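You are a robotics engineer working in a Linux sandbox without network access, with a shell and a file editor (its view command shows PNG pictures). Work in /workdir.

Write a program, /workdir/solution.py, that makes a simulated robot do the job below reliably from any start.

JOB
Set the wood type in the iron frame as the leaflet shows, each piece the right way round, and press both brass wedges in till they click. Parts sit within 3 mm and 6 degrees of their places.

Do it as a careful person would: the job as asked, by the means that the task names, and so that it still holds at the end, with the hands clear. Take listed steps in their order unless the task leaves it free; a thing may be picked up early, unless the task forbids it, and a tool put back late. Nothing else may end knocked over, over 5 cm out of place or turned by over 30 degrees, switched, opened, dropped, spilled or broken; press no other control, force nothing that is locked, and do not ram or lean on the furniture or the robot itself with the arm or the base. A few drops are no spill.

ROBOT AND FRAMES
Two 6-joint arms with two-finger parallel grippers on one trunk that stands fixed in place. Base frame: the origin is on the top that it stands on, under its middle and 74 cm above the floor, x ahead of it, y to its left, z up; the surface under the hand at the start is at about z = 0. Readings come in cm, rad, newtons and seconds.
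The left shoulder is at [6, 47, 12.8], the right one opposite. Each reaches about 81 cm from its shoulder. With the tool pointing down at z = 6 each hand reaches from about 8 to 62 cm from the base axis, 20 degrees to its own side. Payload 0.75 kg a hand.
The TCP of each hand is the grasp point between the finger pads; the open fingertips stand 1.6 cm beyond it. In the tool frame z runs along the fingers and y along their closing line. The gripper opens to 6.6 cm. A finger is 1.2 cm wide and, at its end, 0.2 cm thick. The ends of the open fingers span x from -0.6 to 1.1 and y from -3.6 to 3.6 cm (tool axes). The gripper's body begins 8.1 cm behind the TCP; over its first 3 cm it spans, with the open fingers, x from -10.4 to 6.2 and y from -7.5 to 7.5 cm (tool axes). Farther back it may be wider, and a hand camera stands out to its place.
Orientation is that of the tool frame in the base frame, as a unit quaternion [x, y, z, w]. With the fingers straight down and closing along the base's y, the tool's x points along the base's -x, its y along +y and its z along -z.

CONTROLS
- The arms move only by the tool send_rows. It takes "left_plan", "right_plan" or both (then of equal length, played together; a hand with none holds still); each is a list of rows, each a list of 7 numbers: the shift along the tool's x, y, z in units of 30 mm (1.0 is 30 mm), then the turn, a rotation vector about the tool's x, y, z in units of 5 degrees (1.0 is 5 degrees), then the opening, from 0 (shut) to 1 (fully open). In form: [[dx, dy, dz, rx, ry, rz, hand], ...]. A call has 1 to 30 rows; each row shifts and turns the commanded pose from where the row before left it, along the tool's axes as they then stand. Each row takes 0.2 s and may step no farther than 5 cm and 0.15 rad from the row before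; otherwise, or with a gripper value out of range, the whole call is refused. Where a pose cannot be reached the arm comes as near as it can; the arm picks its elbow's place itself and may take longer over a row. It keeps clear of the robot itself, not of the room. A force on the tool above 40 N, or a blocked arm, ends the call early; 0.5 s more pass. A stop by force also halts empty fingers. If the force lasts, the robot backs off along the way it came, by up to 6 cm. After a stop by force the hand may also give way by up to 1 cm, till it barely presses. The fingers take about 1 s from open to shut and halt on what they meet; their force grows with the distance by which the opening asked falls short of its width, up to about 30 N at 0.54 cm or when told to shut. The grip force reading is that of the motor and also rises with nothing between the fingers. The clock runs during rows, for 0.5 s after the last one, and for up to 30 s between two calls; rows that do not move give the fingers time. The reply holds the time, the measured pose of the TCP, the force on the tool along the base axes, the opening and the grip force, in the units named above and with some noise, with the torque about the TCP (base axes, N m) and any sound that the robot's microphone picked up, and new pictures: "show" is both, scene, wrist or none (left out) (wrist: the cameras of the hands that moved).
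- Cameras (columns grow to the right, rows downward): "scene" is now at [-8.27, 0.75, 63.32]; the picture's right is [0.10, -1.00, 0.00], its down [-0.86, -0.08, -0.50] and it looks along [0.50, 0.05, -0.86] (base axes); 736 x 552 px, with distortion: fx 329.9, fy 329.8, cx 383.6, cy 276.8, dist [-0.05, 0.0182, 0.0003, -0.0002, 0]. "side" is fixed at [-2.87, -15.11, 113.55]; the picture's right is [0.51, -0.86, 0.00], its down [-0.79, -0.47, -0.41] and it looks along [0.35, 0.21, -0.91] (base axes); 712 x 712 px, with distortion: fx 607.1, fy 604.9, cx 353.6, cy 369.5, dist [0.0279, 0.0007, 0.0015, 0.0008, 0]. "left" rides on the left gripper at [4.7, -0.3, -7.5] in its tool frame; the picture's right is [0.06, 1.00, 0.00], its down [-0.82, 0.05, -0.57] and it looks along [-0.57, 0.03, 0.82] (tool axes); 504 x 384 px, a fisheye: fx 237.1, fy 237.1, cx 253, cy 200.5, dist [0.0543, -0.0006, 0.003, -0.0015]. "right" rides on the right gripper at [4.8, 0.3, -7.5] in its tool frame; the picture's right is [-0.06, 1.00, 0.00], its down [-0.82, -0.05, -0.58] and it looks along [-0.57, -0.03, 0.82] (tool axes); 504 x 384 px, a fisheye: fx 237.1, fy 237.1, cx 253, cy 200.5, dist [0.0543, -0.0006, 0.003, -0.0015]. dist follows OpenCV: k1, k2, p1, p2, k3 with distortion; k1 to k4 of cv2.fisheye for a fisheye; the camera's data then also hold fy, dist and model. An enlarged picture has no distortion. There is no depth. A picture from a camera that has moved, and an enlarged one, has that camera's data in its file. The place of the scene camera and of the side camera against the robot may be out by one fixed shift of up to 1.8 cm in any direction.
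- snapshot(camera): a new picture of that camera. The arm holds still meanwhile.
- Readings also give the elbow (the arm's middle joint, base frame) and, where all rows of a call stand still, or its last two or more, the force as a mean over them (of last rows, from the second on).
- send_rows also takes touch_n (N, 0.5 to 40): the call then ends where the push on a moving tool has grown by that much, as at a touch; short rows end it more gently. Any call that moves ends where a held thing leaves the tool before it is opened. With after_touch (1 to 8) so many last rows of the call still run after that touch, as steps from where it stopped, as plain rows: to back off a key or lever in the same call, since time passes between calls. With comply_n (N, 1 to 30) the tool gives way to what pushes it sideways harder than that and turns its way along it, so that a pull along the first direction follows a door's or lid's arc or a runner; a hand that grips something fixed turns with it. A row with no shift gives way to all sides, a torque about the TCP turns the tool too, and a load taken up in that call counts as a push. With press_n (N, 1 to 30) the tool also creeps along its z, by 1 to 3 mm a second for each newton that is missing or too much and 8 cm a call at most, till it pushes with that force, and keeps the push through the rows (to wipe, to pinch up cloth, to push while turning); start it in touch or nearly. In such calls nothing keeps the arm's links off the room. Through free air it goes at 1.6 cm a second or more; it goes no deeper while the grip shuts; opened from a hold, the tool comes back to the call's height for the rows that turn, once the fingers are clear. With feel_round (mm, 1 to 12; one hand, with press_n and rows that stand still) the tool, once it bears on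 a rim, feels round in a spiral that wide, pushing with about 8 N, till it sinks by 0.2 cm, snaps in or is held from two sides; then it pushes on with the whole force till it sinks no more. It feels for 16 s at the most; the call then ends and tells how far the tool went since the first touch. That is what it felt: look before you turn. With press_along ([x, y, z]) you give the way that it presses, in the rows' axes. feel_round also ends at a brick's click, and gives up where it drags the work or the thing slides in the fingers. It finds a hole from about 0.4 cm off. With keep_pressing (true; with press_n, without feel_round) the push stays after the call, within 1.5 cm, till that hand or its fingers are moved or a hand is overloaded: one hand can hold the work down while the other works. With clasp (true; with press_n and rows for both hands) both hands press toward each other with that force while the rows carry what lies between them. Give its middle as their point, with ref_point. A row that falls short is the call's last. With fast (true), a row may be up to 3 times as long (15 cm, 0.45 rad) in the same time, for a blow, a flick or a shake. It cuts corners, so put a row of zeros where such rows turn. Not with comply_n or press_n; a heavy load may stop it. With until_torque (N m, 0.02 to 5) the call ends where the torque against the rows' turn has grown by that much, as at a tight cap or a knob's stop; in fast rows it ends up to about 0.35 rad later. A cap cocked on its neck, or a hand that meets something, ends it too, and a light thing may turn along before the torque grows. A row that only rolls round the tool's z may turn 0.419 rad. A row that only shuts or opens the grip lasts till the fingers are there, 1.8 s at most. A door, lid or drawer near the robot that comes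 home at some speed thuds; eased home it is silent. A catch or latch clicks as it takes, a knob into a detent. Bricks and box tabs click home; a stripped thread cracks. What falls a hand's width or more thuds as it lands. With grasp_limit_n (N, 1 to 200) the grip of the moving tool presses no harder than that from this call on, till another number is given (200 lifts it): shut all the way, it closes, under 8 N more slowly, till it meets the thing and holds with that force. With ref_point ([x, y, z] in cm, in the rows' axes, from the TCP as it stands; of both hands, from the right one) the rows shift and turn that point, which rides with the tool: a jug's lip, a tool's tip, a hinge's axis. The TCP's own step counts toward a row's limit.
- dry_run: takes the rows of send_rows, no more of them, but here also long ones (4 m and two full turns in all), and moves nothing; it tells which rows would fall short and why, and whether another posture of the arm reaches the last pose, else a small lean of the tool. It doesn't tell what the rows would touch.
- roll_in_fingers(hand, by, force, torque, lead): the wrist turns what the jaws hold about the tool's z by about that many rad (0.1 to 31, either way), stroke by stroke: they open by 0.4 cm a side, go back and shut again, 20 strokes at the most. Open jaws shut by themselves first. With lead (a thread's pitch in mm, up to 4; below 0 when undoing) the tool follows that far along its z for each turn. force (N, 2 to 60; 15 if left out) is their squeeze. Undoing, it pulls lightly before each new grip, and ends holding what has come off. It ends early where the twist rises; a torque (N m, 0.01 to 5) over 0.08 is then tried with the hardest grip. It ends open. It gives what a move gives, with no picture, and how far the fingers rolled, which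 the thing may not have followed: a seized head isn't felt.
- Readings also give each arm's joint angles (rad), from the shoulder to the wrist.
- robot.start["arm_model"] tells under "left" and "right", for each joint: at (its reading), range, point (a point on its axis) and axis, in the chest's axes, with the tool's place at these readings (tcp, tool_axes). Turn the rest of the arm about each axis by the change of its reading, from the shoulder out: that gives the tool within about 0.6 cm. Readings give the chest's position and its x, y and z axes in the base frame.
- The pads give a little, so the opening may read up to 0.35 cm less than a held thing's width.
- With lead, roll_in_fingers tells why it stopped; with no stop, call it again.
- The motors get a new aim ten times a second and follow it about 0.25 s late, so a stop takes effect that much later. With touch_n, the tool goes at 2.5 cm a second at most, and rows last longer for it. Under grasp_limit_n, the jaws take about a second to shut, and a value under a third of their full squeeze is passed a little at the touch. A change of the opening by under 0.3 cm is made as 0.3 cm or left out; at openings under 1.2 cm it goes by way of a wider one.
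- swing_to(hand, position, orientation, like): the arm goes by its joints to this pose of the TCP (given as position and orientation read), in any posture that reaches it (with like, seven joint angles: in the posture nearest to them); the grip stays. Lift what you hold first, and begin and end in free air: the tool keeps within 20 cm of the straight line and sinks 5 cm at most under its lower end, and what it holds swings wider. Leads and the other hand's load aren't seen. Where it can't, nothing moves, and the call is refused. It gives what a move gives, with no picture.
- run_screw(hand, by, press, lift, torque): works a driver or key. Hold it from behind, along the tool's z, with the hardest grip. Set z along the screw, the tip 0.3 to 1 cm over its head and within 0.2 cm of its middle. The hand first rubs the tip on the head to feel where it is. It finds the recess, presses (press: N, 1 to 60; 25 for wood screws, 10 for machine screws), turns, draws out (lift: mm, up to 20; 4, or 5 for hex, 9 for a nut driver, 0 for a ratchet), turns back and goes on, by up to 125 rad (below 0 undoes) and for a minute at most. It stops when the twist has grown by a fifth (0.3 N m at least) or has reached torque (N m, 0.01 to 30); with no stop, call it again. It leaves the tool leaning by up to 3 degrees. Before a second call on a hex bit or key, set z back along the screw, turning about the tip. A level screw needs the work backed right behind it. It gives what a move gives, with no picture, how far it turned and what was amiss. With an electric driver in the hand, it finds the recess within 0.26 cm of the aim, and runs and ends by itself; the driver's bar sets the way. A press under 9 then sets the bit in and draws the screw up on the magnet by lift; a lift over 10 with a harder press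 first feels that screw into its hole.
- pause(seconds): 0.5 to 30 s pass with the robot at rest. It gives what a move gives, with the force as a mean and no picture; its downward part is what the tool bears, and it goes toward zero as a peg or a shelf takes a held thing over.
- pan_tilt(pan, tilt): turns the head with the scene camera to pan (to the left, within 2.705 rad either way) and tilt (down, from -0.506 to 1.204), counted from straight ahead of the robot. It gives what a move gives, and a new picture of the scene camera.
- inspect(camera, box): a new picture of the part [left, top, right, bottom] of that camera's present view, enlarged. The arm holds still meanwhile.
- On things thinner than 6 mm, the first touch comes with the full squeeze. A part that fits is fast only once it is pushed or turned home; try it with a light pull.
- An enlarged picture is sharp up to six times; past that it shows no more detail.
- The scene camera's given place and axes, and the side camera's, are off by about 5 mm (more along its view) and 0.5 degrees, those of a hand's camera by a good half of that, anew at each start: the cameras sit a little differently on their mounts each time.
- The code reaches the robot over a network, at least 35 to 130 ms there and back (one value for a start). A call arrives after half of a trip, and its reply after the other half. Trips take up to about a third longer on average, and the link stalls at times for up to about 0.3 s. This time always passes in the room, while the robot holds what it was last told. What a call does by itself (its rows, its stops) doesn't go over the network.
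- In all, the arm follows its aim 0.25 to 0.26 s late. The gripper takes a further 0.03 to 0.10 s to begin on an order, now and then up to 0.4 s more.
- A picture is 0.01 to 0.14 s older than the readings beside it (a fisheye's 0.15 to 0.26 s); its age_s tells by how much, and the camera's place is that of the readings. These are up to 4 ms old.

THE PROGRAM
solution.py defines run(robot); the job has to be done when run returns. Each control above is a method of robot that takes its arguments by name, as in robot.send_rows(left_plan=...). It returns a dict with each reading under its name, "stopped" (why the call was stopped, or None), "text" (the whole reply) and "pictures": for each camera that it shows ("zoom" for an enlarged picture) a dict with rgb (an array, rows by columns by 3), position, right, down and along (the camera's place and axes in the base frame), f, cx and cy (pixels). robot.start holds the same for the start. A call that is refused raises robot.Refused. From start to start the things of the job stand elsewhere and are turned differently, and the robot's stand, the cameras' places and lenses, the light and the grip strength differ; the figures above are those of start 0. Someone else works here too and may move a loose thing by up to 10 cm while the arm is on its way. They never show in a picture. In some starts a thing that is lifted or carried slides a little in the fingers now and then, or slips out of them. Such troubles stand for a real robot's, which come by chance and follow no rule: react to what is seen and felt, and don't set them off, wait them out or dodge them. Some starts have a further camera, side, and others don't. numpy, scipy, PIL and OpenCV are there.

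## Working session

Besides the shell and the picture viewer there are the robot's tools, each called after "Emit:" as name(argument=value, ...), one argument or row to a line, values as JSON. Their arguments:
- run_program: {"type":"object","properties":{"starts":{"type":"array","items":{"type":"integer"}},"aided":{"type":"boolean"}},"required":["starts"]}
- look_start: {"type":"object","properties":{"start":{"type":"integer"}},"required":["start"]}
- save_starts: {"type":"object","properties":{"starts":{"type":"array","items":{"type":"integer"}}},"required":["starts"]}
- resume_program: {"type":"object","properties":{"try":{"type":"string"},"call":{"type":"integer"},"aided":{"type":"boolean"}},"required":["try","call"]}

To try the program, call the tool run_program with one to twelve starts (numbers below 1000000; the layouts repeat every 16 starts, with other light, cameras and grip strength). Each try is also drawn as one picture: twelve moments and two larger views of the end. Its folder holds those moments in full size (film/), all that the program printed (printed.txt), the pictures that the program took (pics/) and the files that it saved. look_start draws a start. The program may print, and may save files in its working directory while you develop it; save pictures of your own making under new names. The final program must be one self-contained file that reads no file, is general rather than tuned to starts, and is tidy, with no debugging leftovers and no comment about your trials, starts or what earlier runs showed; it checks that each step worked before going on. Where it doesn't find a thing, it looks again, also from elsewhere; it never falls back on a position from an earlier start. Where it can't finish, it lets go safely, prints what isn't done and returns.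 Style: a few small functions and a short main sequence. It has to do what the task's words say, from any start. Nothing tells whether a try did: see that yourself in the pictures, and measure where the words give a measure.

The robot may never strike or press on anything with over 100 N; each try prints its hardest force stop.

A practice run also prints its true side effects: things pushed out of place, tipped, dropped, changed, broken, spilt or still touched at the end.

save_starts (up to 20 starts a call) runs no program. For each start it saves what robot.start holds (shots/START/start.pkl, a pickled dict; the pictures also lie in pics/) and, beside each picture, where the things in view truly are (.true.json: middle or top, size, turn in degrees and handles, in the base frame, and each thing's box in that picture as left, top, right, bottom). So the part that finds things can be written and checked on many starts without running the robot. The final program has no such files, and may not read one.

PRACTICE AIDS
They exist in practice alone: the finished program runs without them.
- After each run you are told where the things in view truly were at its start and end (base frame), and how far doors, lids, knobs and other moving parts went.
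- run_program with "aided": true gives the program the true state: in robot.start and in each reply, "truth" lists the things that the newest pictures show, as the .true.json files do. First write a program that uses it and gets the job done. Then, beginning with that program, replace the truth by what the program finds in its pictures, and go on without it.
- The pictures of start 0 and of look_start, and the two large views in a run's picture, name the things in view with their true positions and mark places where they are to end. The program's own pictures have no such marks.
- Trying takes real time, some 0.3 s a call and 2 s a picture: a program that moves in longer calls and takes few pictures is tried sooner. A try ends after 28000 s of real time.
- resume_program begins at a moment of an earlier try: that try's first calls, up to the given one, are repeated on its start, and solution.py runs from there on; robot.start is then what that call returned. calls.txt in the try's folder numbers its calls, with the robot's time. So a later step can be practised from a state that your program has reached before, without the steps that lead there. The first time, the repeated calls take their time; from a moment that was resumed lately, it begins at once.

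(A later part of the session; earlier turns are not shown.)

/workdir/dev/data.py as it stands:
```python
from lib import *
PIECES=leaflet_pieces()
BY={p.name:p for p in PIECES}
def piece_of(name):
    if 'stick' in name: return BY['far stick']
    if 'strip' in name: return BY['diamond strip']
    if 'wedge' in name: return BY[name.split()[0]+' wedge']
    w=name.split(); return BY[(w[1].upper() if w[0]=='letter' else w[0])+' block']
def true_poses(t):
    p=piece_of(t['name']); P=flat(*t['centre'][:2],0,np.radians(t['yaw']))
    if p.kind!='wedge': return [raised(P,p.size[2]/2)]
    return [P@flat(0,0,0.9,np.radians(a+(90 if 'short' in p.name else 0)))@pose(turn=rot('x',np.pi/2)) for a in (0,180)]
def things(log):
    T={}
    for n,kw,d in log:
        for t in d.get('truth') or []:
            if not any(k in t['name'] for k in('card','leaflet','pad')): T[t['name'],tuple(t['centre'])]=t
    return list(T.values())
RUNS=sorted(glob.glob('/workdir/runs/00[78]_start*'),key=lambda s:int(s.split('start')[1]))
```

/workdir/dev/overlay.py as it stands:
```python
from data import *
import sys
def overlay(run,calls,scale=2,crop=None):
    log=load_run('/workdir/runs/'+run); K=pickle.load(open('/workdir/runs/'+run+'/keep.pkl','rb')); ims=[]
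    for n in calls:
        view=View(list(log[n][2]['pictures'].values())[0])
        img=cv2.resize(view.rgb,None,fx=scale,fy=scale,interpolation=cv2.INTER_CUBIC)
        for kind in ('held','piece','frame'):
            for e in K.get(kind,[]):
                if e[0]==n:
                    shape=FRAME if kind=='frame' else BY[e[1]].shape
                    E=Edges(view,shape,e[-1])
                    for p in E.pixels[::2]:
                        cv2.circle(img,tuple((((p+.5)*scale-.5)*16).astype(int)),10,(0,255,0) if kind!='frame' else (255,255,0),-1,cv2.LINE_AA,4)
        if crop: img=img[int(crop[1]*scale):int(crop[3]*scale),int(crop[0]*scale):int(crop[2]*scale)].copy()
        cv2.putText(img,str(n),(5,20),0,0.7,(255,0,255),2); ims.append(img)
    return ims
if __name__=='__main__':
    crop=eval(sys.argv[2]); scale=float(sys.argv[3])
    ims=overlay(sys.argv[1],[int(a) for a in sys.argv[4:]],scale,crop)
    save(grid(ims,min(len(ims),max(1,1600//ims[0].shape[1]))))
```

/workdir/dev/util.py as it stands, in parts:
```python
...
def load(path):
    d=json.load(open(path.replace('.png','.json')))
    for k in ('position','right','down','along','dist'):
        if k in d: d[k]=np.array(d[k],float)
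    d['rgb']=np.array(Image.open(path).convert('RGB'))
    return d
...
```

View /workdir/start0/pics/000_scene.png

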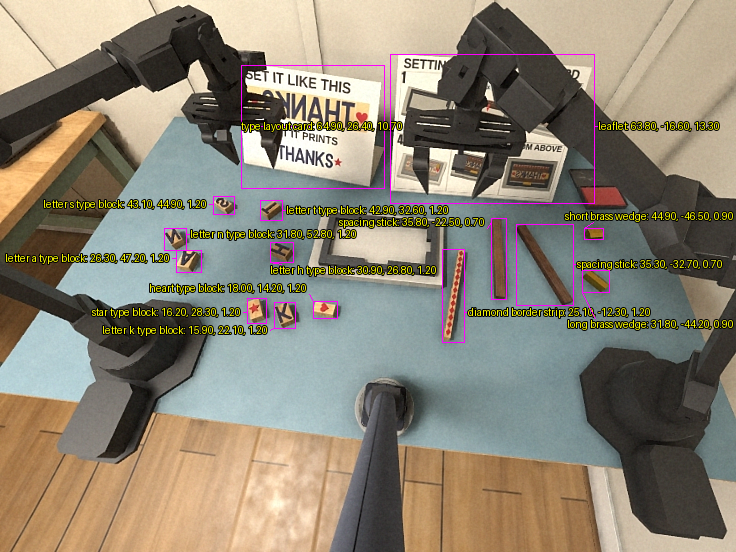

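View /workdir/runs/014_start1/film.png

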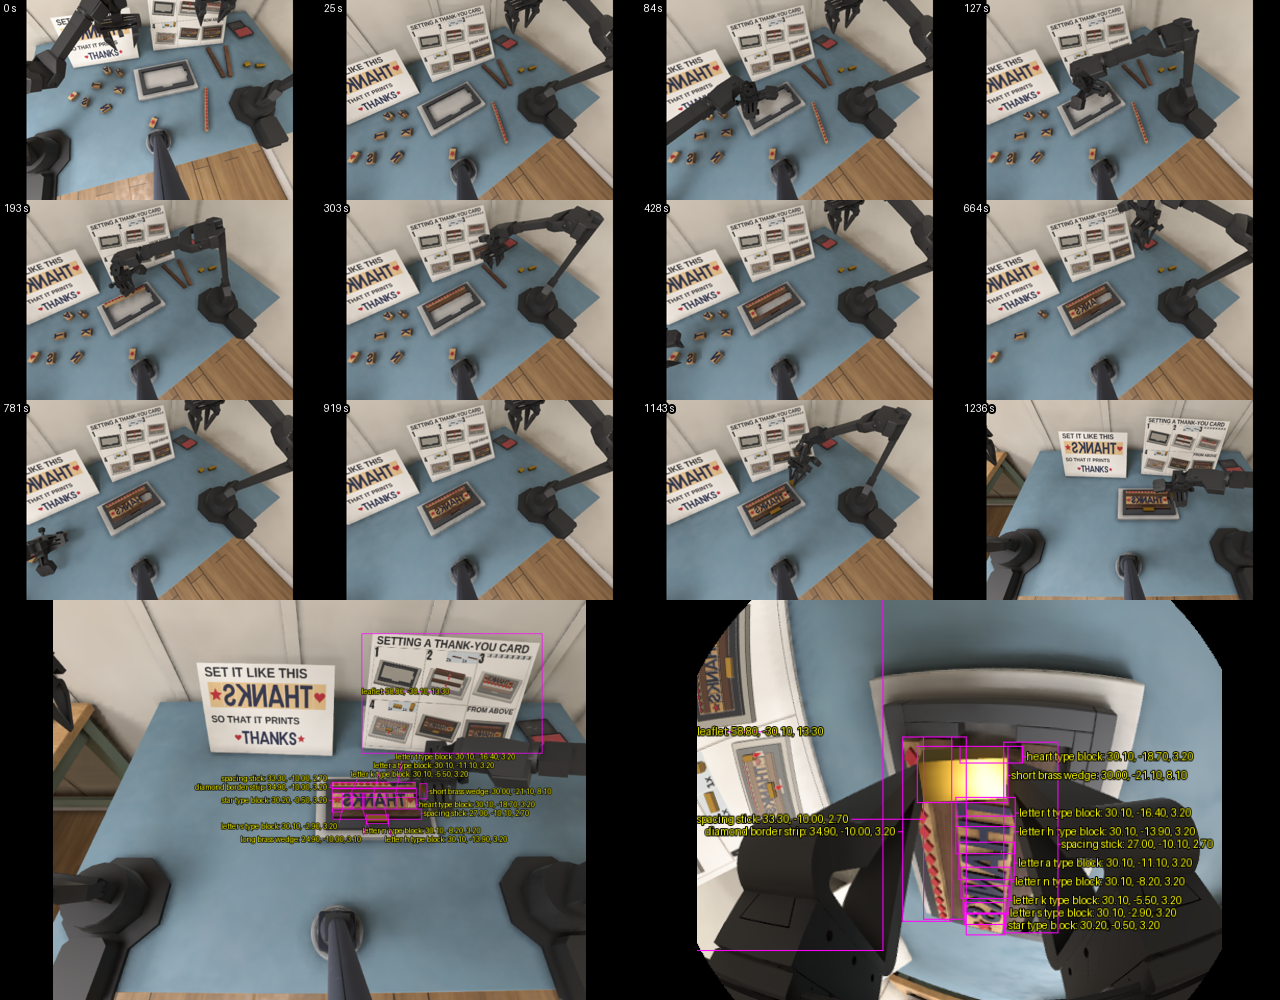

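```bash
cd /workdir && python - <<'E'
import pickle
log=pickle.load(open('runs/014_start1/log.pkl','rb'))
n,kw,d=log[517]
print([k for k in d]); print({k:d[k] for k in d if k in('heard','sound','sounds','stopped')})
for i,(n,kw,d) in enumerate(log):
    for l in d.get('text','').splitlines():
        if l.startswith('heard') : print(i,n,l)
import collections
c=collections.Counter(l.split(':')[0] for n,kw,d in log for l in d.get('text','').splitlines()); print(c)
E
cat runs/014_start1/printed.txt | tail -20; grep -v -e match -e route -e settle runs/014_start1/trace.txt | sed -n 1,140p | cut -c1-200
```

```text
['stopped', 'text', 't', 'left_position', 'left_orientation', 'left_force', 'left_mean force', 'left_wrist_torque', 'left_width', 'left_grip_force', 'left_joint angles', 'left_elbow', 'right_position', 'right_orientation', 'right_force', 'right_mean force', 'right_wrist_torque', 'right_width', 'right_grip_force', 'right_joint angles', 'right_elbow', "right joints allow a turn about the tool's z of", 'chest position', 'chest axes', 'head pan, tilt', 'heard', 'truth', 'pictures']
{'stopped': None, 'heard': 'snap'}
517 send_rows heard: snap
Counter({'t': 454, 'left_position': 454, 'left_orientation': 454, 'left_force': 454, 'left_wrist_torque': 454, 'left_width': 454, 'left_grip_force': 454, 'left_joint angles': 454, 'left_elbow': 454, 'right_position': 454, 'right_orientation': 454, 'right_force': 454, 'right_wrist_torque': 454, 'right_width': 454, 'right_grip_force': 454, 'right_joint angles': 454, 'right_elbow': 454, 'chest position': 454, 'chest axes': 454, 'head pan, tilt': 454, "right joints allow a turn about the tool's z of": 251, "left joints allow a turn about the tool's z of": 194, 'taken': 106, 'left_mean force': 35, 'right_mean force': 35, '4.92 times; it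 has an f, cx and cy of its own': 3, '4.88 times; it has an f, cx and cy of its own': 2, '4.71 times; it has an f, cx and cy of its own': 1, '3.20 times; it has an f, cx and cy of its own': 1, '4.82 times; it has an f, cx and cy of its own': 1, '4.35 times; it has an f, cx and cy of its own': 1, '4.93 times; it has an f, cx and cy of its own': 1, '4.34 times; it has an f, cx and cy of its own': 1, '4.91 times; it has an f, cx and cy of its own': 1, '4.96 times; it has an f, cx and cy of its own': 1, '4.69 times; it has an f, cx and cy of its own': 1, '4.84 times; it has an f, cx and cy of its own': 1, '1.58 times; it has an f, cx and cy of its own': 1, '1.57 times; it has an f, cx and cy of its own': 1, 'heard': 1})
    set_piece(bench, wedge)
    ~~~~~~~~~^^^^^^^^^^^^^^
  File "solution.py", line 1451, in set_piece
    insert(bench, move.arm, move.target)
    ~~~~~~^^^^^^^^^^^^^^^^^^^^^^^^^^^^^^
  File "solution.py", line 1351, in insert
    sight_held(bench, arm)
    ~~~~~~~~~~^^^^^^^^^^^^
  File "solution.py", line 1246, in sight_held
    scores = Edges(view, piece.shape, gripped, others).scores(np.array(slips), 3)
  File "solution.py", line 251, in scores
    step = self.view.sample(pixels + half, image) - self.view.sample(pixels - half, image)
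           ~~~~~~~~~~~~~~~~^^^^^^^^^^^^^^^^^^^^^^
  File "solution.py", line 194, in sample
    return cv2.remap(self.tones if image is None else image, pixels[..., 0], pixels[..., 1],
           ~~~~~~~~~^^^^^^^^^^^^^^^^^^^^^^^^^^^^^^^^^^^^^^^^^^^^^^^^^^^^^^^^^^^^^^^^^^^^^^^^
                     cv2.INTER_LINEAR, borderMode=cv2.BORDER_REPLICATE)
                     ^^^^^^^^^^^^^^^^^^^^^^^^^^^^^^^^^^^^^^^^^^^^^^^^^^
cv2.error: OpenCV(4.12.0) /io/opencv/modules/imgproc/src/imgwarp.cpp:1703: error: (-215:Assertion failed) !_map1.empty() in function 'remap'

[6 16] scene 0.00 0.94
[7 18] scene 0.00 0.94
[21 23] scene 0.60 0.96
[22 25] scene -0.60 0.92
[26 34] fingers left 0.89 [ 0.34  0.13 -0.26 -0.   -0.    0.  ]
[27 34] frame left 0.93 436 [ 0.35 -0.81  0.12  2.89 -0.82 -1.03]
[29 41] frame left 0.96 443 [ 0.04 -0.11 -0.26  0.17 -0.54 -0.09]
[32 49] frame left 0.88 396 [ 0.03  0.09  0.05  0.33 -0.21 -0.02]
[36 64] frame left 0.95 492 [-0.09  0.03  0.03  0.54  0.05 -0.1 ]
[39 71] frame left 0.94 380 [ 0.01 -0.    0.1   0.55 -0.17  0.15]
[41 77] frame left 0.98 578 [ 0.06 -0.01  0.03 -0.09  0.09 -0.19]
[44 89] frame left 0.81 382 [ 0.01  0.03  0.04 -0.43  0.14 -0.09]
[44 89] errors [ 1.52 -0.49  0.09 -1.9   2.49  0.1 ] [ 0.81 -0.82  0.14] [-0.11  0.44 -0.39]
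[50 106] fingers right 0.96 [ 0.4  -0.12 -0.48 -0.   -0.    0.  ]
[51 106] frame right 0.75 436 [ 0.8  -0.83 -0.62 -3.7  -1.57 -3.71]
[53 112] frame right 0.56 368 [ 0.18  0.27  0.43 -0.02  0.89  0.07]
[55 120] frame right 0.84 430 [-0.82 -0.16  0.15  0.52  0.8   0.3 ]
[58 131] frame right 0.82 484 [-0.3   0.08  0.19  0.42 -0.08 -0.05]
[61 140] frame right 0.87 269 [-0.15  0.02  0.02  0.14 -0.29  0.06]
[64 147] frame right 0.87 440 [-0.09 -0.14  0.04  0.14  0.28  0.09]
[66 152] frame right 0.71 341 [ 0.41 -0.08 -0.29  0.77  1.42 -0.4 ]
[69 164] frame right 0.67 257 [-0.07  0.04  0.04 -0.12 -0.61 -0.07]
[69 164] errors [ 1.26  0.2   0.23 -1.86 -2.77 -1.47] [ 0.33 -1.07 -0.2 ] [-0.32 -0.68  0.23]
[69 164] MOVE diamond strip right final 0.04 2.85 0.00 0.00
[73 174] piece diamond strip 0.81 644 [ 10.91 -25.88   1.  ] [ 0.19 -0.03 -0.15]
[77 179] piece diamond strip 0.83 575 [ 10.94 -25.91   1.04] [ 0.04 -0.03  0.04]
[79 182] gripped diamond strip 1.09 1.25 [-0.03 -0.    0.05 -0.01 -0.06  0.02]
[82 191] held diamond strip 0.75 455 [-0.06  0.02  0.03 -0.03  0.36 -0.16]
[86 195] held diamond strip 0.76 460 [-0.07  0.02  0.02 -0.03  0.38 -0.11]
[86 195] frame right 0.87 186 [-0.1   0.05  0.11  0.16  0.32 -0.24]
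[88 198] touch [-0.2   0.   -0.03] [-0.49 -0.97  1.23] aim [-0.6 -1.   1.3] [1.  0.8 2.7] 1.55
[88 198]    TRUE diamond border strip [33.9, -9.6, 4.4] 90.00 true-believed [-0.85 -0.8   0.02]
[89 200] touch [0.25 0.54 0.95] [ 0.01 -1.31  1.35] aim [ 0.6 -1.   1.3] [ 6.8 13.5 -3.7] 1.59
[89 200]    TRUE diamond border strip [33.6, -10.1, 4.6] 91.00 true-believed [-0.85 -0.76  0.1 ]
[90 203] touch [-0.01  0.48  0.46] [-0.05 -1.23  0.48] aim [ 0.45 -1.    0.4 ] [-5.  -4.4 -0.1] 1.52
[90 203]    TRUE diamond border strip [33.7, -10.1, 3.7] 91.00 true-believed [-0.79 -0.74  0.07]
[91 204] touch [-0.1  -0.07 -0.26] [-0.02 -0.96  0.21] aim [ 0.  -1.   0.2] [-6.3 -5.1 -1.9] 1.50
[91 204]    TRUE diamond border strip [34.0, -10.1, 3.4] 90.00 true-believed [-0.81 -0.72  0.04]
[92 206] touch [-0.24  0.19 -0.13] [-0.08  0.02  0.18] aim [0.   0.2  0.15] [-7.9 -7.6  0. ] 1.47
[92 206]    TRUE diamond border strip [34.9, -10.0, 3.4] 90.00 true-believed [-0.86 -0.8   0.07]
[93 207] touch [-0.16  0.12 -0.13] [-0.07  0.01  0.17] aim [ 0.    0.1  -0.05] [-0.9  0.9 12.7] 1.47
[93 207]    TRUE diamond border strip [35.0, -10.0, 3.4] 90.00 true-believed [-0.86 -0.69  0.08]
[94 207]    slip? 0.69 415 0.70 423
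[94 207] held diamond strip 0.69 415 [-0.06  0.01  0.04 -0.04 -0.02 -0.09]
[94 207] seated [-0.08  0.02  0.19] [-0.15  0.51 -0.12]
[97 210] piece diamond strip 0.68 514 [ 35.66 -10.85   3.15] [-0.04 -0.01 -0.  ]
[97 210] in frame diamond strip [ -0.08  -0.01  -0.    -0.    -0.   179.02]
[97 210]    TRUE diamond border strip [34.9, -10.0, 3.2] 90.00 true-believed [-0.85 -0.76  0.05]
[97 210] MOVE far stick right final 0.05 3.70 0.00 0.00
[100 224] piece far stick 0.86 250 [ 34.83 -47.86   0.79] [-0.15  0.22  0.09]
[102 228] piece far stick 0.79 220 [ 34.7  -47.79   0.99] [-0.12  0.07  0.2 ]
[104 230] gripped far stick 1.99 2.10 [-0.01  0.01 -0.02  0.05  0.17  0.11]
[108 242] held far stick 0.90 213 [ 0.01  0.03 -0.18 -0.01  0.74 -0.19]
[112 246]    slip? 0.69 164 0.70 171
[112 246] held far stick 0.69 164 [ 0.    0.03 -0.18 -0.    0.66 -0.15]
[112 246] frame right 0.94 176 [-0.09 -0.03  0.04  0.57  0.07  0.04]
[114 250] touch [-0.4   0.12 -0.14] [ 0.61 -0.14  1.15] aim [0.64 0.   1.3 ] [1.4 1.2 3.6] 1.48
[114 250]    TRUE spacing stick [31.4, -10.2, 3.7] -90.00 true-believed [-1.35 -0.77 -0.15]
[115 251] touch [-0.35 -1.43  0.32] [0.38 0.29 0.84] aim [-0.56  0.    1.3 ] [ -7.6 -17.5   0.3] 1.44
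[115 251]    TRUE spacing stick [31.8, -10.0, 3.4] -89.00 true-believed [-1.32 -0.8  -0.14]
[116 255] touch [-0.31 -1.43 -0.17] [0.37 0.28 0.1 ] aim [-0.45  0.    0.4 ] [ 6.8  4.9 -2.1] 1.53
[116 255]    TRUE spacing stick [31.8, -10.0, 2.7] -90.00 true-believed [-1.31 -0.78 -0.1 ]
[117 256] touch [ 0.02 -0.62 -0.47] [0.39 0.24 0.1 ] aim [0.  0.  0.2] [ 8.1  5.8 -0.4] 1.55
[117 256]    TRUE spacing stick [31.7, -10.0, 2.7] -90.00 true-believed [-1.34 -0.84 -0.1 ]
[118 257] touch [-0.07 -0.54 -0.55] [0.38 0.19 0.1 ] aim [0.   0.   0.15] [ 4.4  1.8 -2.9] 1.55
[118 257]    TRUE spacing stick [31.7, -10.0, 2.7] -90.00 true-believed [-1.33 -0.8  -0.1 ]
[119 258] touch [-0.06 -0.54 -0.47] [0.35 0.16 0.11] aim [ 0.    0.   -0.05] [ 0.3 -4.6  6.9] 1.55
[119 258]    TRUE spacing stick [31.7, -10.0, 2.7] -90.00 true-believed [-1.3  -0.77 -0.11]
[120 258]    slip? 0.65 153 0.63 149
[120 258] held far stick 0.65 153 [-0.04  0.09  0.14 -0.04 -0.06  0.23]
[120 258] seated [0.3  0.22 0.43] [-0.1  -1.26 -0.08]
[123 262] held far stick 0.92 185 [-0.06  0.03 -0.13 -0.02  1.48 -0.05]
[129 267] held far stick 0.88 183 [-0.05  0.03 -0.13 -0.02  1.44 -0.05]
[129 267] frame right 0.89 156 [-0.06 -0.03 -0.01  0.55 -0.16  0.11]
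[132 271] touch [ 0.52 -0.25  0.12] [-0.59  0.09  1.21] aim [-0.64  0.    1.3 ] [0.2 0.9 2.7] 1.58
[132 271]    TRUE spacing stick [31.6, -9.1, 3.8] -90.00 true-believed [-1.26 -0.79 -0.11]
[133 273] touch [ 0.29  0.26 -0.02] [0.4  0.18 1.38] aim [0.56 0.   1.3 ] [ 6.8  8.4 -2.3] 1.62
[133 273]    TRUE spacing stick [31.7, -10.1, 4.0] -90.00 true-believed [-1.24 -0.78 -0.08]
[134 276] touch [-0.18  0.1   0.44] [ 0.4  -0.12  0.3 ] aim [0.45 0.   0.4 ] [-4.8 -6.4 -1.2] 1.56
[134 276]    TRUE spacing stick [31.4, -10.1, 2.9] -90.00 true-believed [-1.25 -0.79 -0.1 ]
[135 277] touch [-0.02 -0.37 -0.04] [0.31 0.05 0.13] aim [0.  0.  0.2] [ -6.7 -10.6   1.8] 1.55
[135 277]    TRUE spacing stick [31.6, -10.0, 2.7] -90.00 true-believed [-1.26 -0.76 -0.13]
[136 278] touch [-0.1  -0.45 -0.05] [0.31 0.07 0.13] aim [0.   0.   0.15] [ -6.6 -12.6   2.6] 1.54
[136 278]    TRUE spacing stick [31.6, -10.0, 2.7] -90.00 true-believed [-1.25 -0.77 -0.13]
[137 279] touch [-0.18 -0.37 -0.05] [0.31 0.08 0.13] aim [ 0.    0.   -0.05] [ -5.  -10.4   7.3] 1.54
[137 279]    TRUE spacing stick [31.6, -10.0, 2.7] -90.00 true-believed [-1.25 -0.78 -0.13]
[138 279]    slip? 0.69 163 0.63 151
[138 279] held far stick 0.69 163 [-0.04  0.08  0.08 -0.03  0.69  0.33]
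[138 279] seated [0.31 0.13 0.33] [-0.19 -1.13  0.33]
[141 283] piece far stick 0.59 168 [ 32.48 -11.23   2.82] [0.04 0.03 0.12]
[141 283] in frame far stick [ 0.28 -1.53  0.12 -0.   -0.   -0.02]
[141 283]    TRUE spacing stick [31.6, -10.0, 2.7] -90.00 true-believed [-1.23 -0.87 -0.12]
[143 284] frame right 0.91 167 [-0.04 -0.09 -0.05  0.38  0.05  0.04]
[147 293] pushed [-0.07  1.55  0.51] [0.  1.9 0.7] [-7.7 -8.6  1.5]
[149 297]    TRUE diamond border strip [34.9, -10.0, 3.2] 90.00 true-believed [-0.93 -0.77  0.05]
[149 297]    TRUE spacing stick [33.3, -10.0, 2.7] -90.00 true-believed [-0.94 -0.7   0.  ]
[149 297] MOVE near stick right final 0.04 3.70 0.00 0.00
[152 304] piece near stick 0.88 254 [ 35.47 -40.8    0.76] [-0.35 -0.01  0.06]
[158 312] piece near stick 0.61 181 [ 36.43 -40.72   0.98] [0.96 0.08 0.22]
[164 319] gripped near stick 1.99 2.10 [ 0.13 -0.04 -0.19 -0.29  0.37  0.65]
[168 330]    slip? 0.68 158 0.66 156
[168 330] held near stick 0.68 158 [-0.18 -0.01 -0.37  0.01  0.71 -0.61]
[172 334]    slip? 0.62 141 0.61 145
[172 334] held near stick 0.62 141 [-0.2   0.08 -0.05 -0.05  3.15 -0.93]
[172 334] frame right 0.87 159 [-0.06  0.   -0.08  0.32  0.14 -0.01]
[175 339] touch [-0.09  0.26 -0.39] [0.78 1.07 1.33] aim [0.64 1.   1.3 ] [ 0.3 -0.4  3.4] 1.65
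[175 339]    TRUE spacing stick [27.2, -11.2, 3.8] 90.00 true-believed [-0.54 -0.73 -0.23]
[176 341] touch [ 0.3  -0.11 -0.  ] [-0.38  1.08  1.31] aim [-0.56  1.    1.3 ] [-3.2 -7.6 -0.6] 1.60
[176 341]    TRUE spacing stick [27.2, -10.0, 3.8] 91.00 true-believed [-0.58 -0.74 -0.21]
[177 345] touch [-0.1  -0.09  0.03] [-0.34  1.06  0.49] aim [-0.45  1.    0.4 ] [4.6 8.2 0.1] 1.69
[177 345]    TRUE spacing stick [27.2, -10.0, 3.0] 91.00 true-believed [-0.62 -0.71 -0.19]
[178 346] touch [0.69 0.57 0.54] [-0.33  0.93  0.46] aim [0.  1.  0.2] [ 5.6 13.  -0.4] 1.71
[178 346]    TRUE spacing stick [27.1, -10.0, 3.0] 91.00 true-believed [-0.63 -0.68 -0.16]
[179 347] touch [ 0.25  0.87 -0.41] [-0.28  0.13  0.37] aim [ 0.   -0.2   0.15] [ 8.9 13.9 -2.3] 1.74
[179 347]    TRUE spacing stick [26.3, -10.1, 2.9] 91.00 true-believed [-0.59 -0.69 -0.17]
[180 348] touch [ 0.17  0.95 -0.4 ] [-0.27  0.08  0.3 ] aim [ 0.   -0.1  -0.05] [4.8 5.4 4.6] 1.74
[180 348]    TRUE spacing stick [26.2, -10.1, 2.8] 91.00 true-believed [-0.6  -0.74 -0.2 ]
[181 348]    slip? 0.62 144 0.61 141
[181 348] held near stick 0.62 144 [-0.08 -0.03 -0.04  0.04  2.55 -0.09]
[181 348] seated [-0.39  0.19  0.32] [0.11 1.55 0.44]
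[184 352] piece near stick 0.76 201 [ 26.97 -11.13   2.79] [-0.07 -0.55  0.09]
[184 352] in frame near stick [   0.17   -0.74    0.09    0.     -0.   -179.06]
[184 352]    TRUE spacing stick [26.2, -10.0, 2.7] 90.00 true-believed [-1.13 -0.77 -0.09]
[184 352] MOVE star block right final 1.15 5.80 22.00 22.00
[187 366] piece star block 0.79 164 [ 9.62 -0.45  1.23] [-0.01  0.16  0.08]
[189 369] piece star block 0.78 158 [ 9.64 -0.4   1.14] [ 0.01  0.04 -0.08]
[191 372] gripped star block 4.09 4.20 [ 0.04  0.03 -0.01 -0.21  0.21  0.29]
[195 388] held star block 0.76 98 [-0.02  0.03  0.09 -0.24 -1.36 -0.17]
[197 391] held star block 0.81 104 [-0.15  0.03  0.02 -0.24  0.2  -0.13]
[197 391] frame right 1.00 159 [ 0.06 -0.05 -0.04  0.59 -0.18 -0.11]
[202 398] touch [-0.24 -0.23  0.29] [ 0.64 -0.1  -0.13] aim [0.6 0.  0. ] [0.9 0.5 2.2] 1.59
[202 398]    TRUE star type block [29.5, -1.4, 3.3] -90.00 true-believed [-0.68 -0.8   0.03]
[203 399] touch [-0.07  0.05 -0.08] [-0.12  0.01  0.05] aim [-0.25  0.    0.  ] [-4.1 -7.8 -0.9] 1.56
[203 399]    TRUE star type block [29.6, -0.6, 3.5] -90.00 true-believed [-0.73 -0.8   0.05]
[204 399]    slip? 0.57 78 0.58 73
[204 399] held star block 0.57 78 [-0.06  0.04  0.05 -0.16 -1.   -0.08]
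[204 399] seated [-0.03  0.01  0.08] [ 0.01 -1.16 -0.03]
[207 402] piece star block 0.57 93 [30.38 -1.5   3.26] [-0.03 -0.08  0.11]
[207 402] in frame star block [ 0.06 -0.44  0.11 -0.    0.   -0.04]
[207 402]    TRUE star type block [29.6, -0.6, 3.2] -90.00 true-believed [-0.9  -0.77 -0.06]
```

```bash
cd /workdir && grep -v -e match -e route -e settle runs/014_start0/trace.txt | sed -n 18,60p | cut -c1-200; cd dev; python overlay.py 014_start1 "(0,60,504,330)" 3 73 77
```

```text
[58 137] frame right 0.51 276 [-1.24 -0.58 -0.1  -0.76  0.54  0.47]
[60 143] frame right 0.56 269 [ 0.66  0.84  0.39  3.68 -3.43  0.  ]
[63 155] frame right 0.69 337 [-0.01  1.03  0.05  3.61 -0.41 -0.16]
[63 155] errors [-0.43  0.46 -3.02  0.57  3.33  2.41] [ 0.11  1.14 -0.75] [-1.51 -1.7   0.1 ]
[63 155] MOVE diamond strip right final 1.43 2.85 22.00 22.00
[66 163] piece diamond strip 0.46 429 [ 26.61 -10.53   1.26] [1.05 0.58 0.11]
[66 163] TROUBLE the diamond strip is not where it was
[69 174] scene 0.00 0.72
[82 174] MOVE diamond strip right final 1.43 2.85 22.00 22.00
[85 188] piece diamond strip 0.46 428 [ 26.58 -10.54   1.25] [1.02 0.58 0.1 ]
[85 188] TROUBLE the diamond strip is not where it was
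[88 200] scene 0.00 0.72
[101 200] MOVE diamond strip right final 1.43 2.85 22.00 22.00
[104 214] piece diamond strip 0.44 410 [ 26.64 -10.53   1.21] [1.08 0.59 0.06]
[104 214] TROUBLE the diamond strip is not where it was
[107 225] scene 0.00 0.72
[120 225] MOVE diamond strip right final 1.43 2.85 22.00 22.00
[123 239] piece diamond strip 0.43 395 [ 26.6  -10.54   1.24] [1.04 0.57 0.09]
[123 239] TROUBLE the diamond strip is not where it was
[123 239] cpu 17.80
```

View /workdir/pics/a.png

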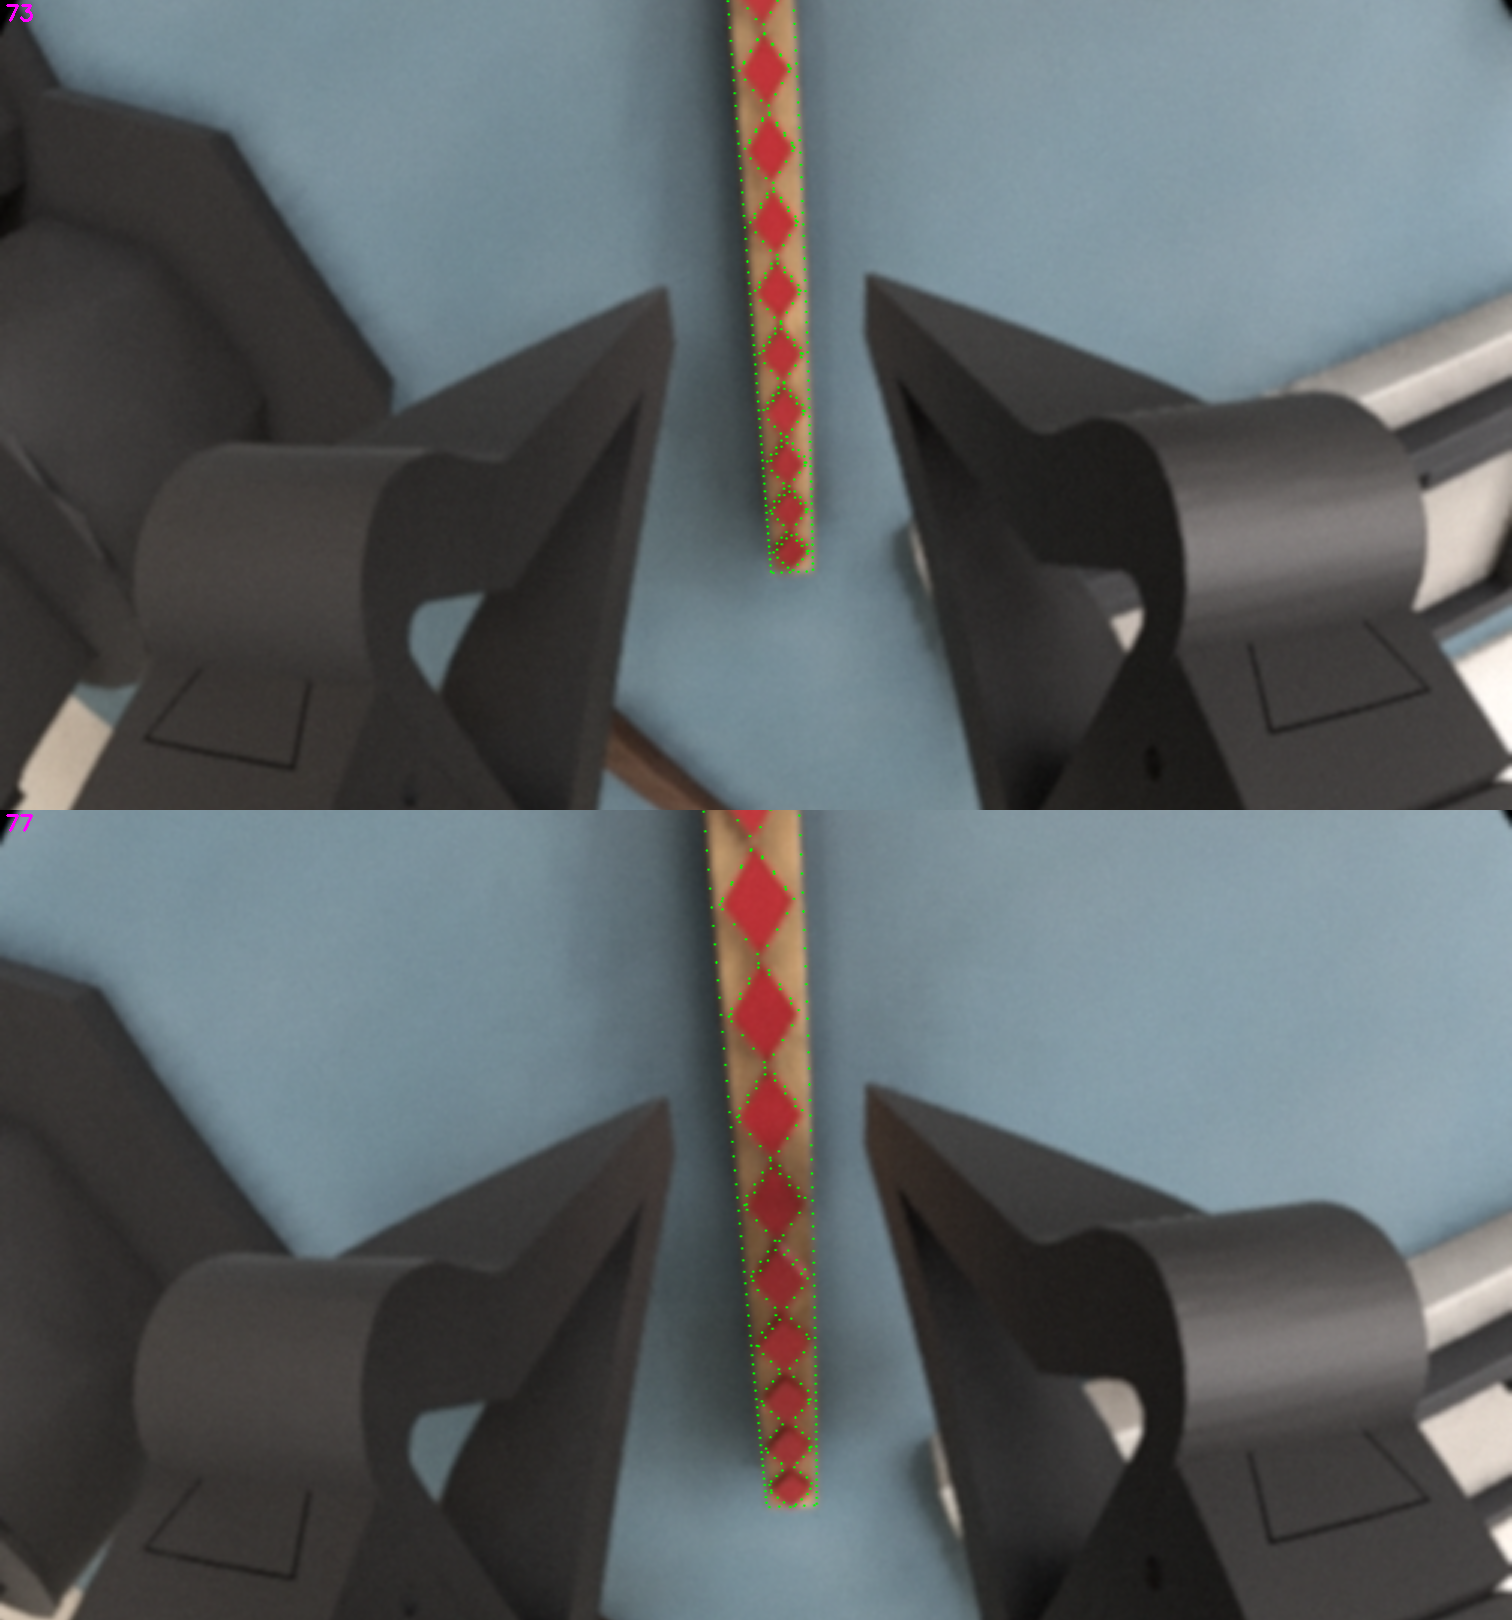

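```bash
cd /workdir && grep -v -e match -e route -e settle runs/014_start0/trace.txt | sed -n 1,21p | cut -c1-200; grep -v -e match -e route -e settle runs/013_start0/trace.txt | sed -n 1,21p | cut -c1-200; cd dev; python overlay.py 014_start0 None 1 27 29 50 52 55 58
```

```text
[6 16] scene 0.00 0.72
[7 17] scene 0.00 0.72
[23 28] fingers left 0.92 [-0.14 -0.02  0.42  0.   -0.   -0.  ]
[24 28] frame left 0.84 442 [-0.68 -0.46 -0.42 -2.73  2.4   2.69]
[26 35] frame left 0.97 422 [ 0.52  0.06  0.18  0.99 -0.42  0.16]
[29 43] frame left 0.88 392 [ 0.25 -0.01  0.05  0.31 -0.16 -0.16]
[32 54] frame left 0.83 273 [-0.03 -0.05  0.04  0.58  0.06 -0.05]
[35 64] frame left 0.91 460 [-0.02 -0.   -0.02  0.1   0.25 -0.08]
[37 70] frame left 0.94 401 [ 0.02  0.07  0.05  0.4  -0.01  0.14]
[39 75] frame left 0.96 493 [ 0.03  0.05 -0.05 -0.01  0.22  0.14]
[42 87] frame left 0.96 379 [ 0.03 -0.   -0.03 -0.31  0.32  0.01]
[42 87] errors [-0.3   0.33  0.32 -0.27 -3.15  2.48] [0.08 1.42 0.14] [-0.02 -0.12  0.02]
[47 102] fingers right 0.93 [ 0.25  0.21 -0.09  0.    0.   -0.  ]
[48 102] frame right 0.55 436 [ 1.09  0.73 -2.93  7.08  0.35  2.41]
[50 109] frame right 0.67 320 [-0.38 -2.29  1.   -3.85  2.21 -0.39]
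[52 116] frame right 0.52 298 [-1.6   0.97  0.1   0.59  1.94 -1.2 ]
[56 131] frame right 0.75 244 [ 0.47 -0.1  -0.42 -2.14 -1.43 -1.87]
[58 137] frame right 0.51 276 [-1.24 -0.58 -0.1  -0.76  0.54  0.47]
[60 143] frame right 0.56 269 [ 0.66  0.84  0.39  3.68 -3.43  0.  ]
[63 155] frame right 0.69 337 [-0.01  1.03  0.05  3.61 -0.41 -0.16]
[63 155] errors [-0.43  0.46 -3.02  0.57  3.33  2.41] [ 0.11  1.14 -0.75] [-1.51 -1.7   0.1 ]
[6 18] scene 0.00 0.71
[7 19] scene 0.00 0.72
[23 30] fingers left 0.92 [-0.14 -0.02  0.42  0.   -0.   -0.  ]
[24 30] frame left 0.85 442 [-0.68 -0.45 -0.45 -2.62  2.44  2.69]
[26 37] frame left 0.98 418 [ 0.52  0.1   0.23  0.88 -0.47  0.18]
[29 44] frame left 0.88 397 [ 0.27 -0.01  0.02  0.23 -0.18 -0.14]
[32 56] frame left 0.83 274 [-0.02 -0.07  0.04  0.57  0.02 -0.02]
[35 66] frame left 0.90 457 [ 0.02  0.05  0.01  0.08  0.26 -0.04]
[37 71] frame left 0.94 401 [ 0.06  0.03  0.02  0.27  0.05 -0.1 ]
[39 77] frame left 0.94 480 [-0.01  0.06 -0.04  0.01  0.2   0.19]
[42 88] frame left 0.94 376 [ 0.02 -0.01 -0.03 -0.4   0.25  0.01]
[42 88] errors [-0.32  0.41  0.13 -0.27 -3.05  2.5 ] [0.05 1.48 0.1 ] [-0.01 -0.12  0.04]
[47 104] fingers right 0.95 [ 0.25  0.21 -0.08  0.    0.   -0.  ]
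[48 104] frame right 0.63 431 [ 0.93 -1.18 -0.3   3.91  0.64  2.78]
[50 111] frame right 0.63 411 [ 0.3   0.49 -0.33  2.11  1.33  0.13]
[53 119] frame right 0.88 463 [-0.41 -0.19 -0.19 -1.28  0.23 -0.18]
[57 134] frame right 0.86 253 [-0.17  0.17  0.05 -0.29 -0.33  0.05]
[60 140] frame right 0.89 444 [-0.1   0.02  0.02 -0.21 -0.06  0.  ]
[62 146] frame right 0.80 370 [-0.05 -0.06  0.02  0.12  0.2  -0.07]
[65 158] frame right 0.71 339 [-0.04 -0.01  0.07 -0.23 -0.13  0.07]
[65 158] errors [-0.57  0.25 -0.22  0.4   1.04  2.46] [0.54 1.32 0.53] [0.09 0.2  0.36]Traceback (most recent call last):
  File "/workdir/dev/overlay.py", line 20, in <module>
    ims=overlay(sys.argv[1],[int(a) for a in sys.argv[4:]],scale,crop)
  File "/workdir/dev/overlay.py", line 6, in overlay
    view=View(list(log[n][2]['pictures'].values())[0])
              ~~~~~~~~~~~~~~~~~~~~~~~~~~~~~~~~~~~~^^^
IndexError: list index out of range
```

View /workdir/pics/a.png

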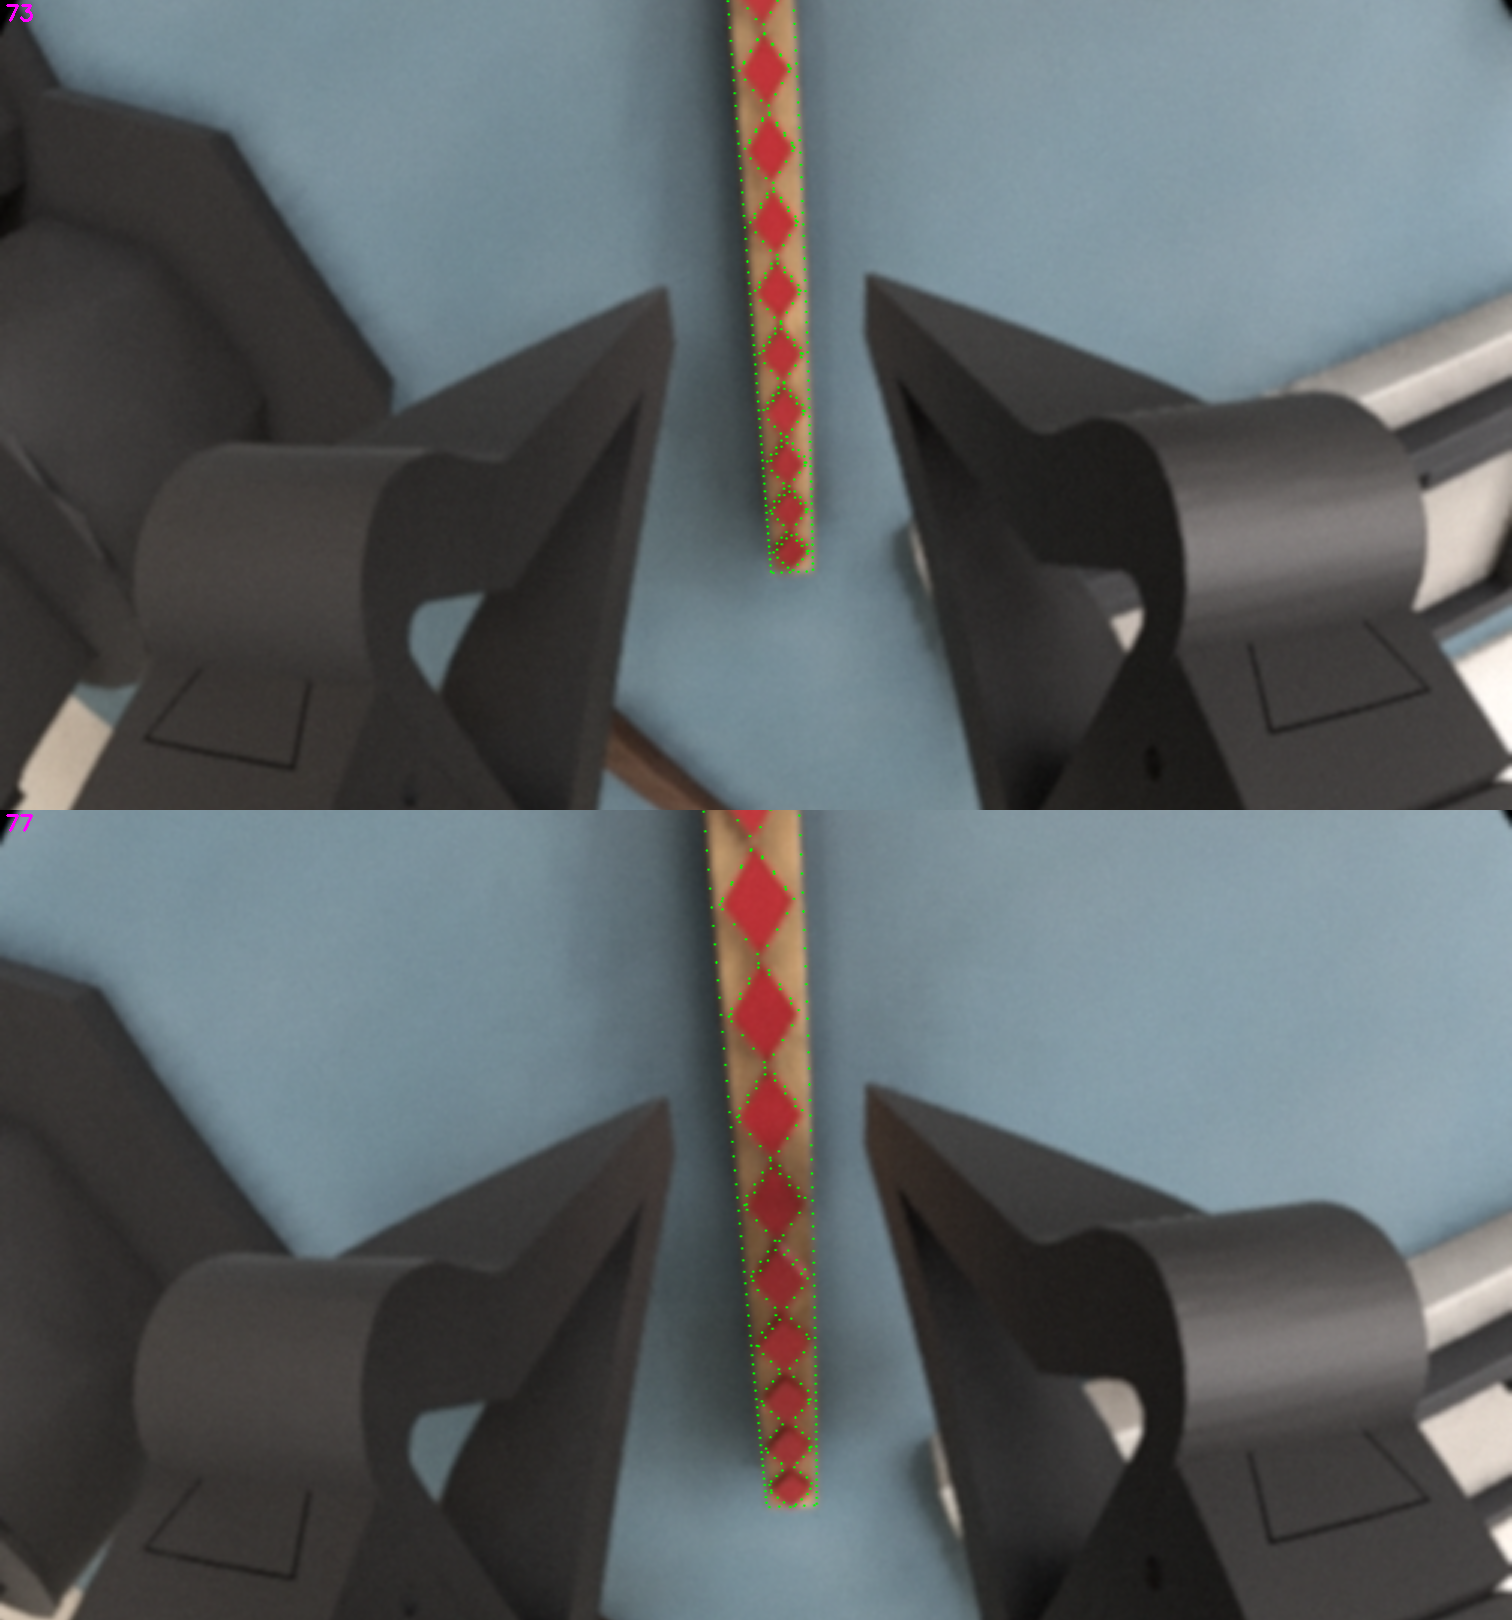

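```bash
cd /workdir/dev; python overlay.py 014_start0 None 1 48 50 52 56 58 60
```

```text
(no output)
```

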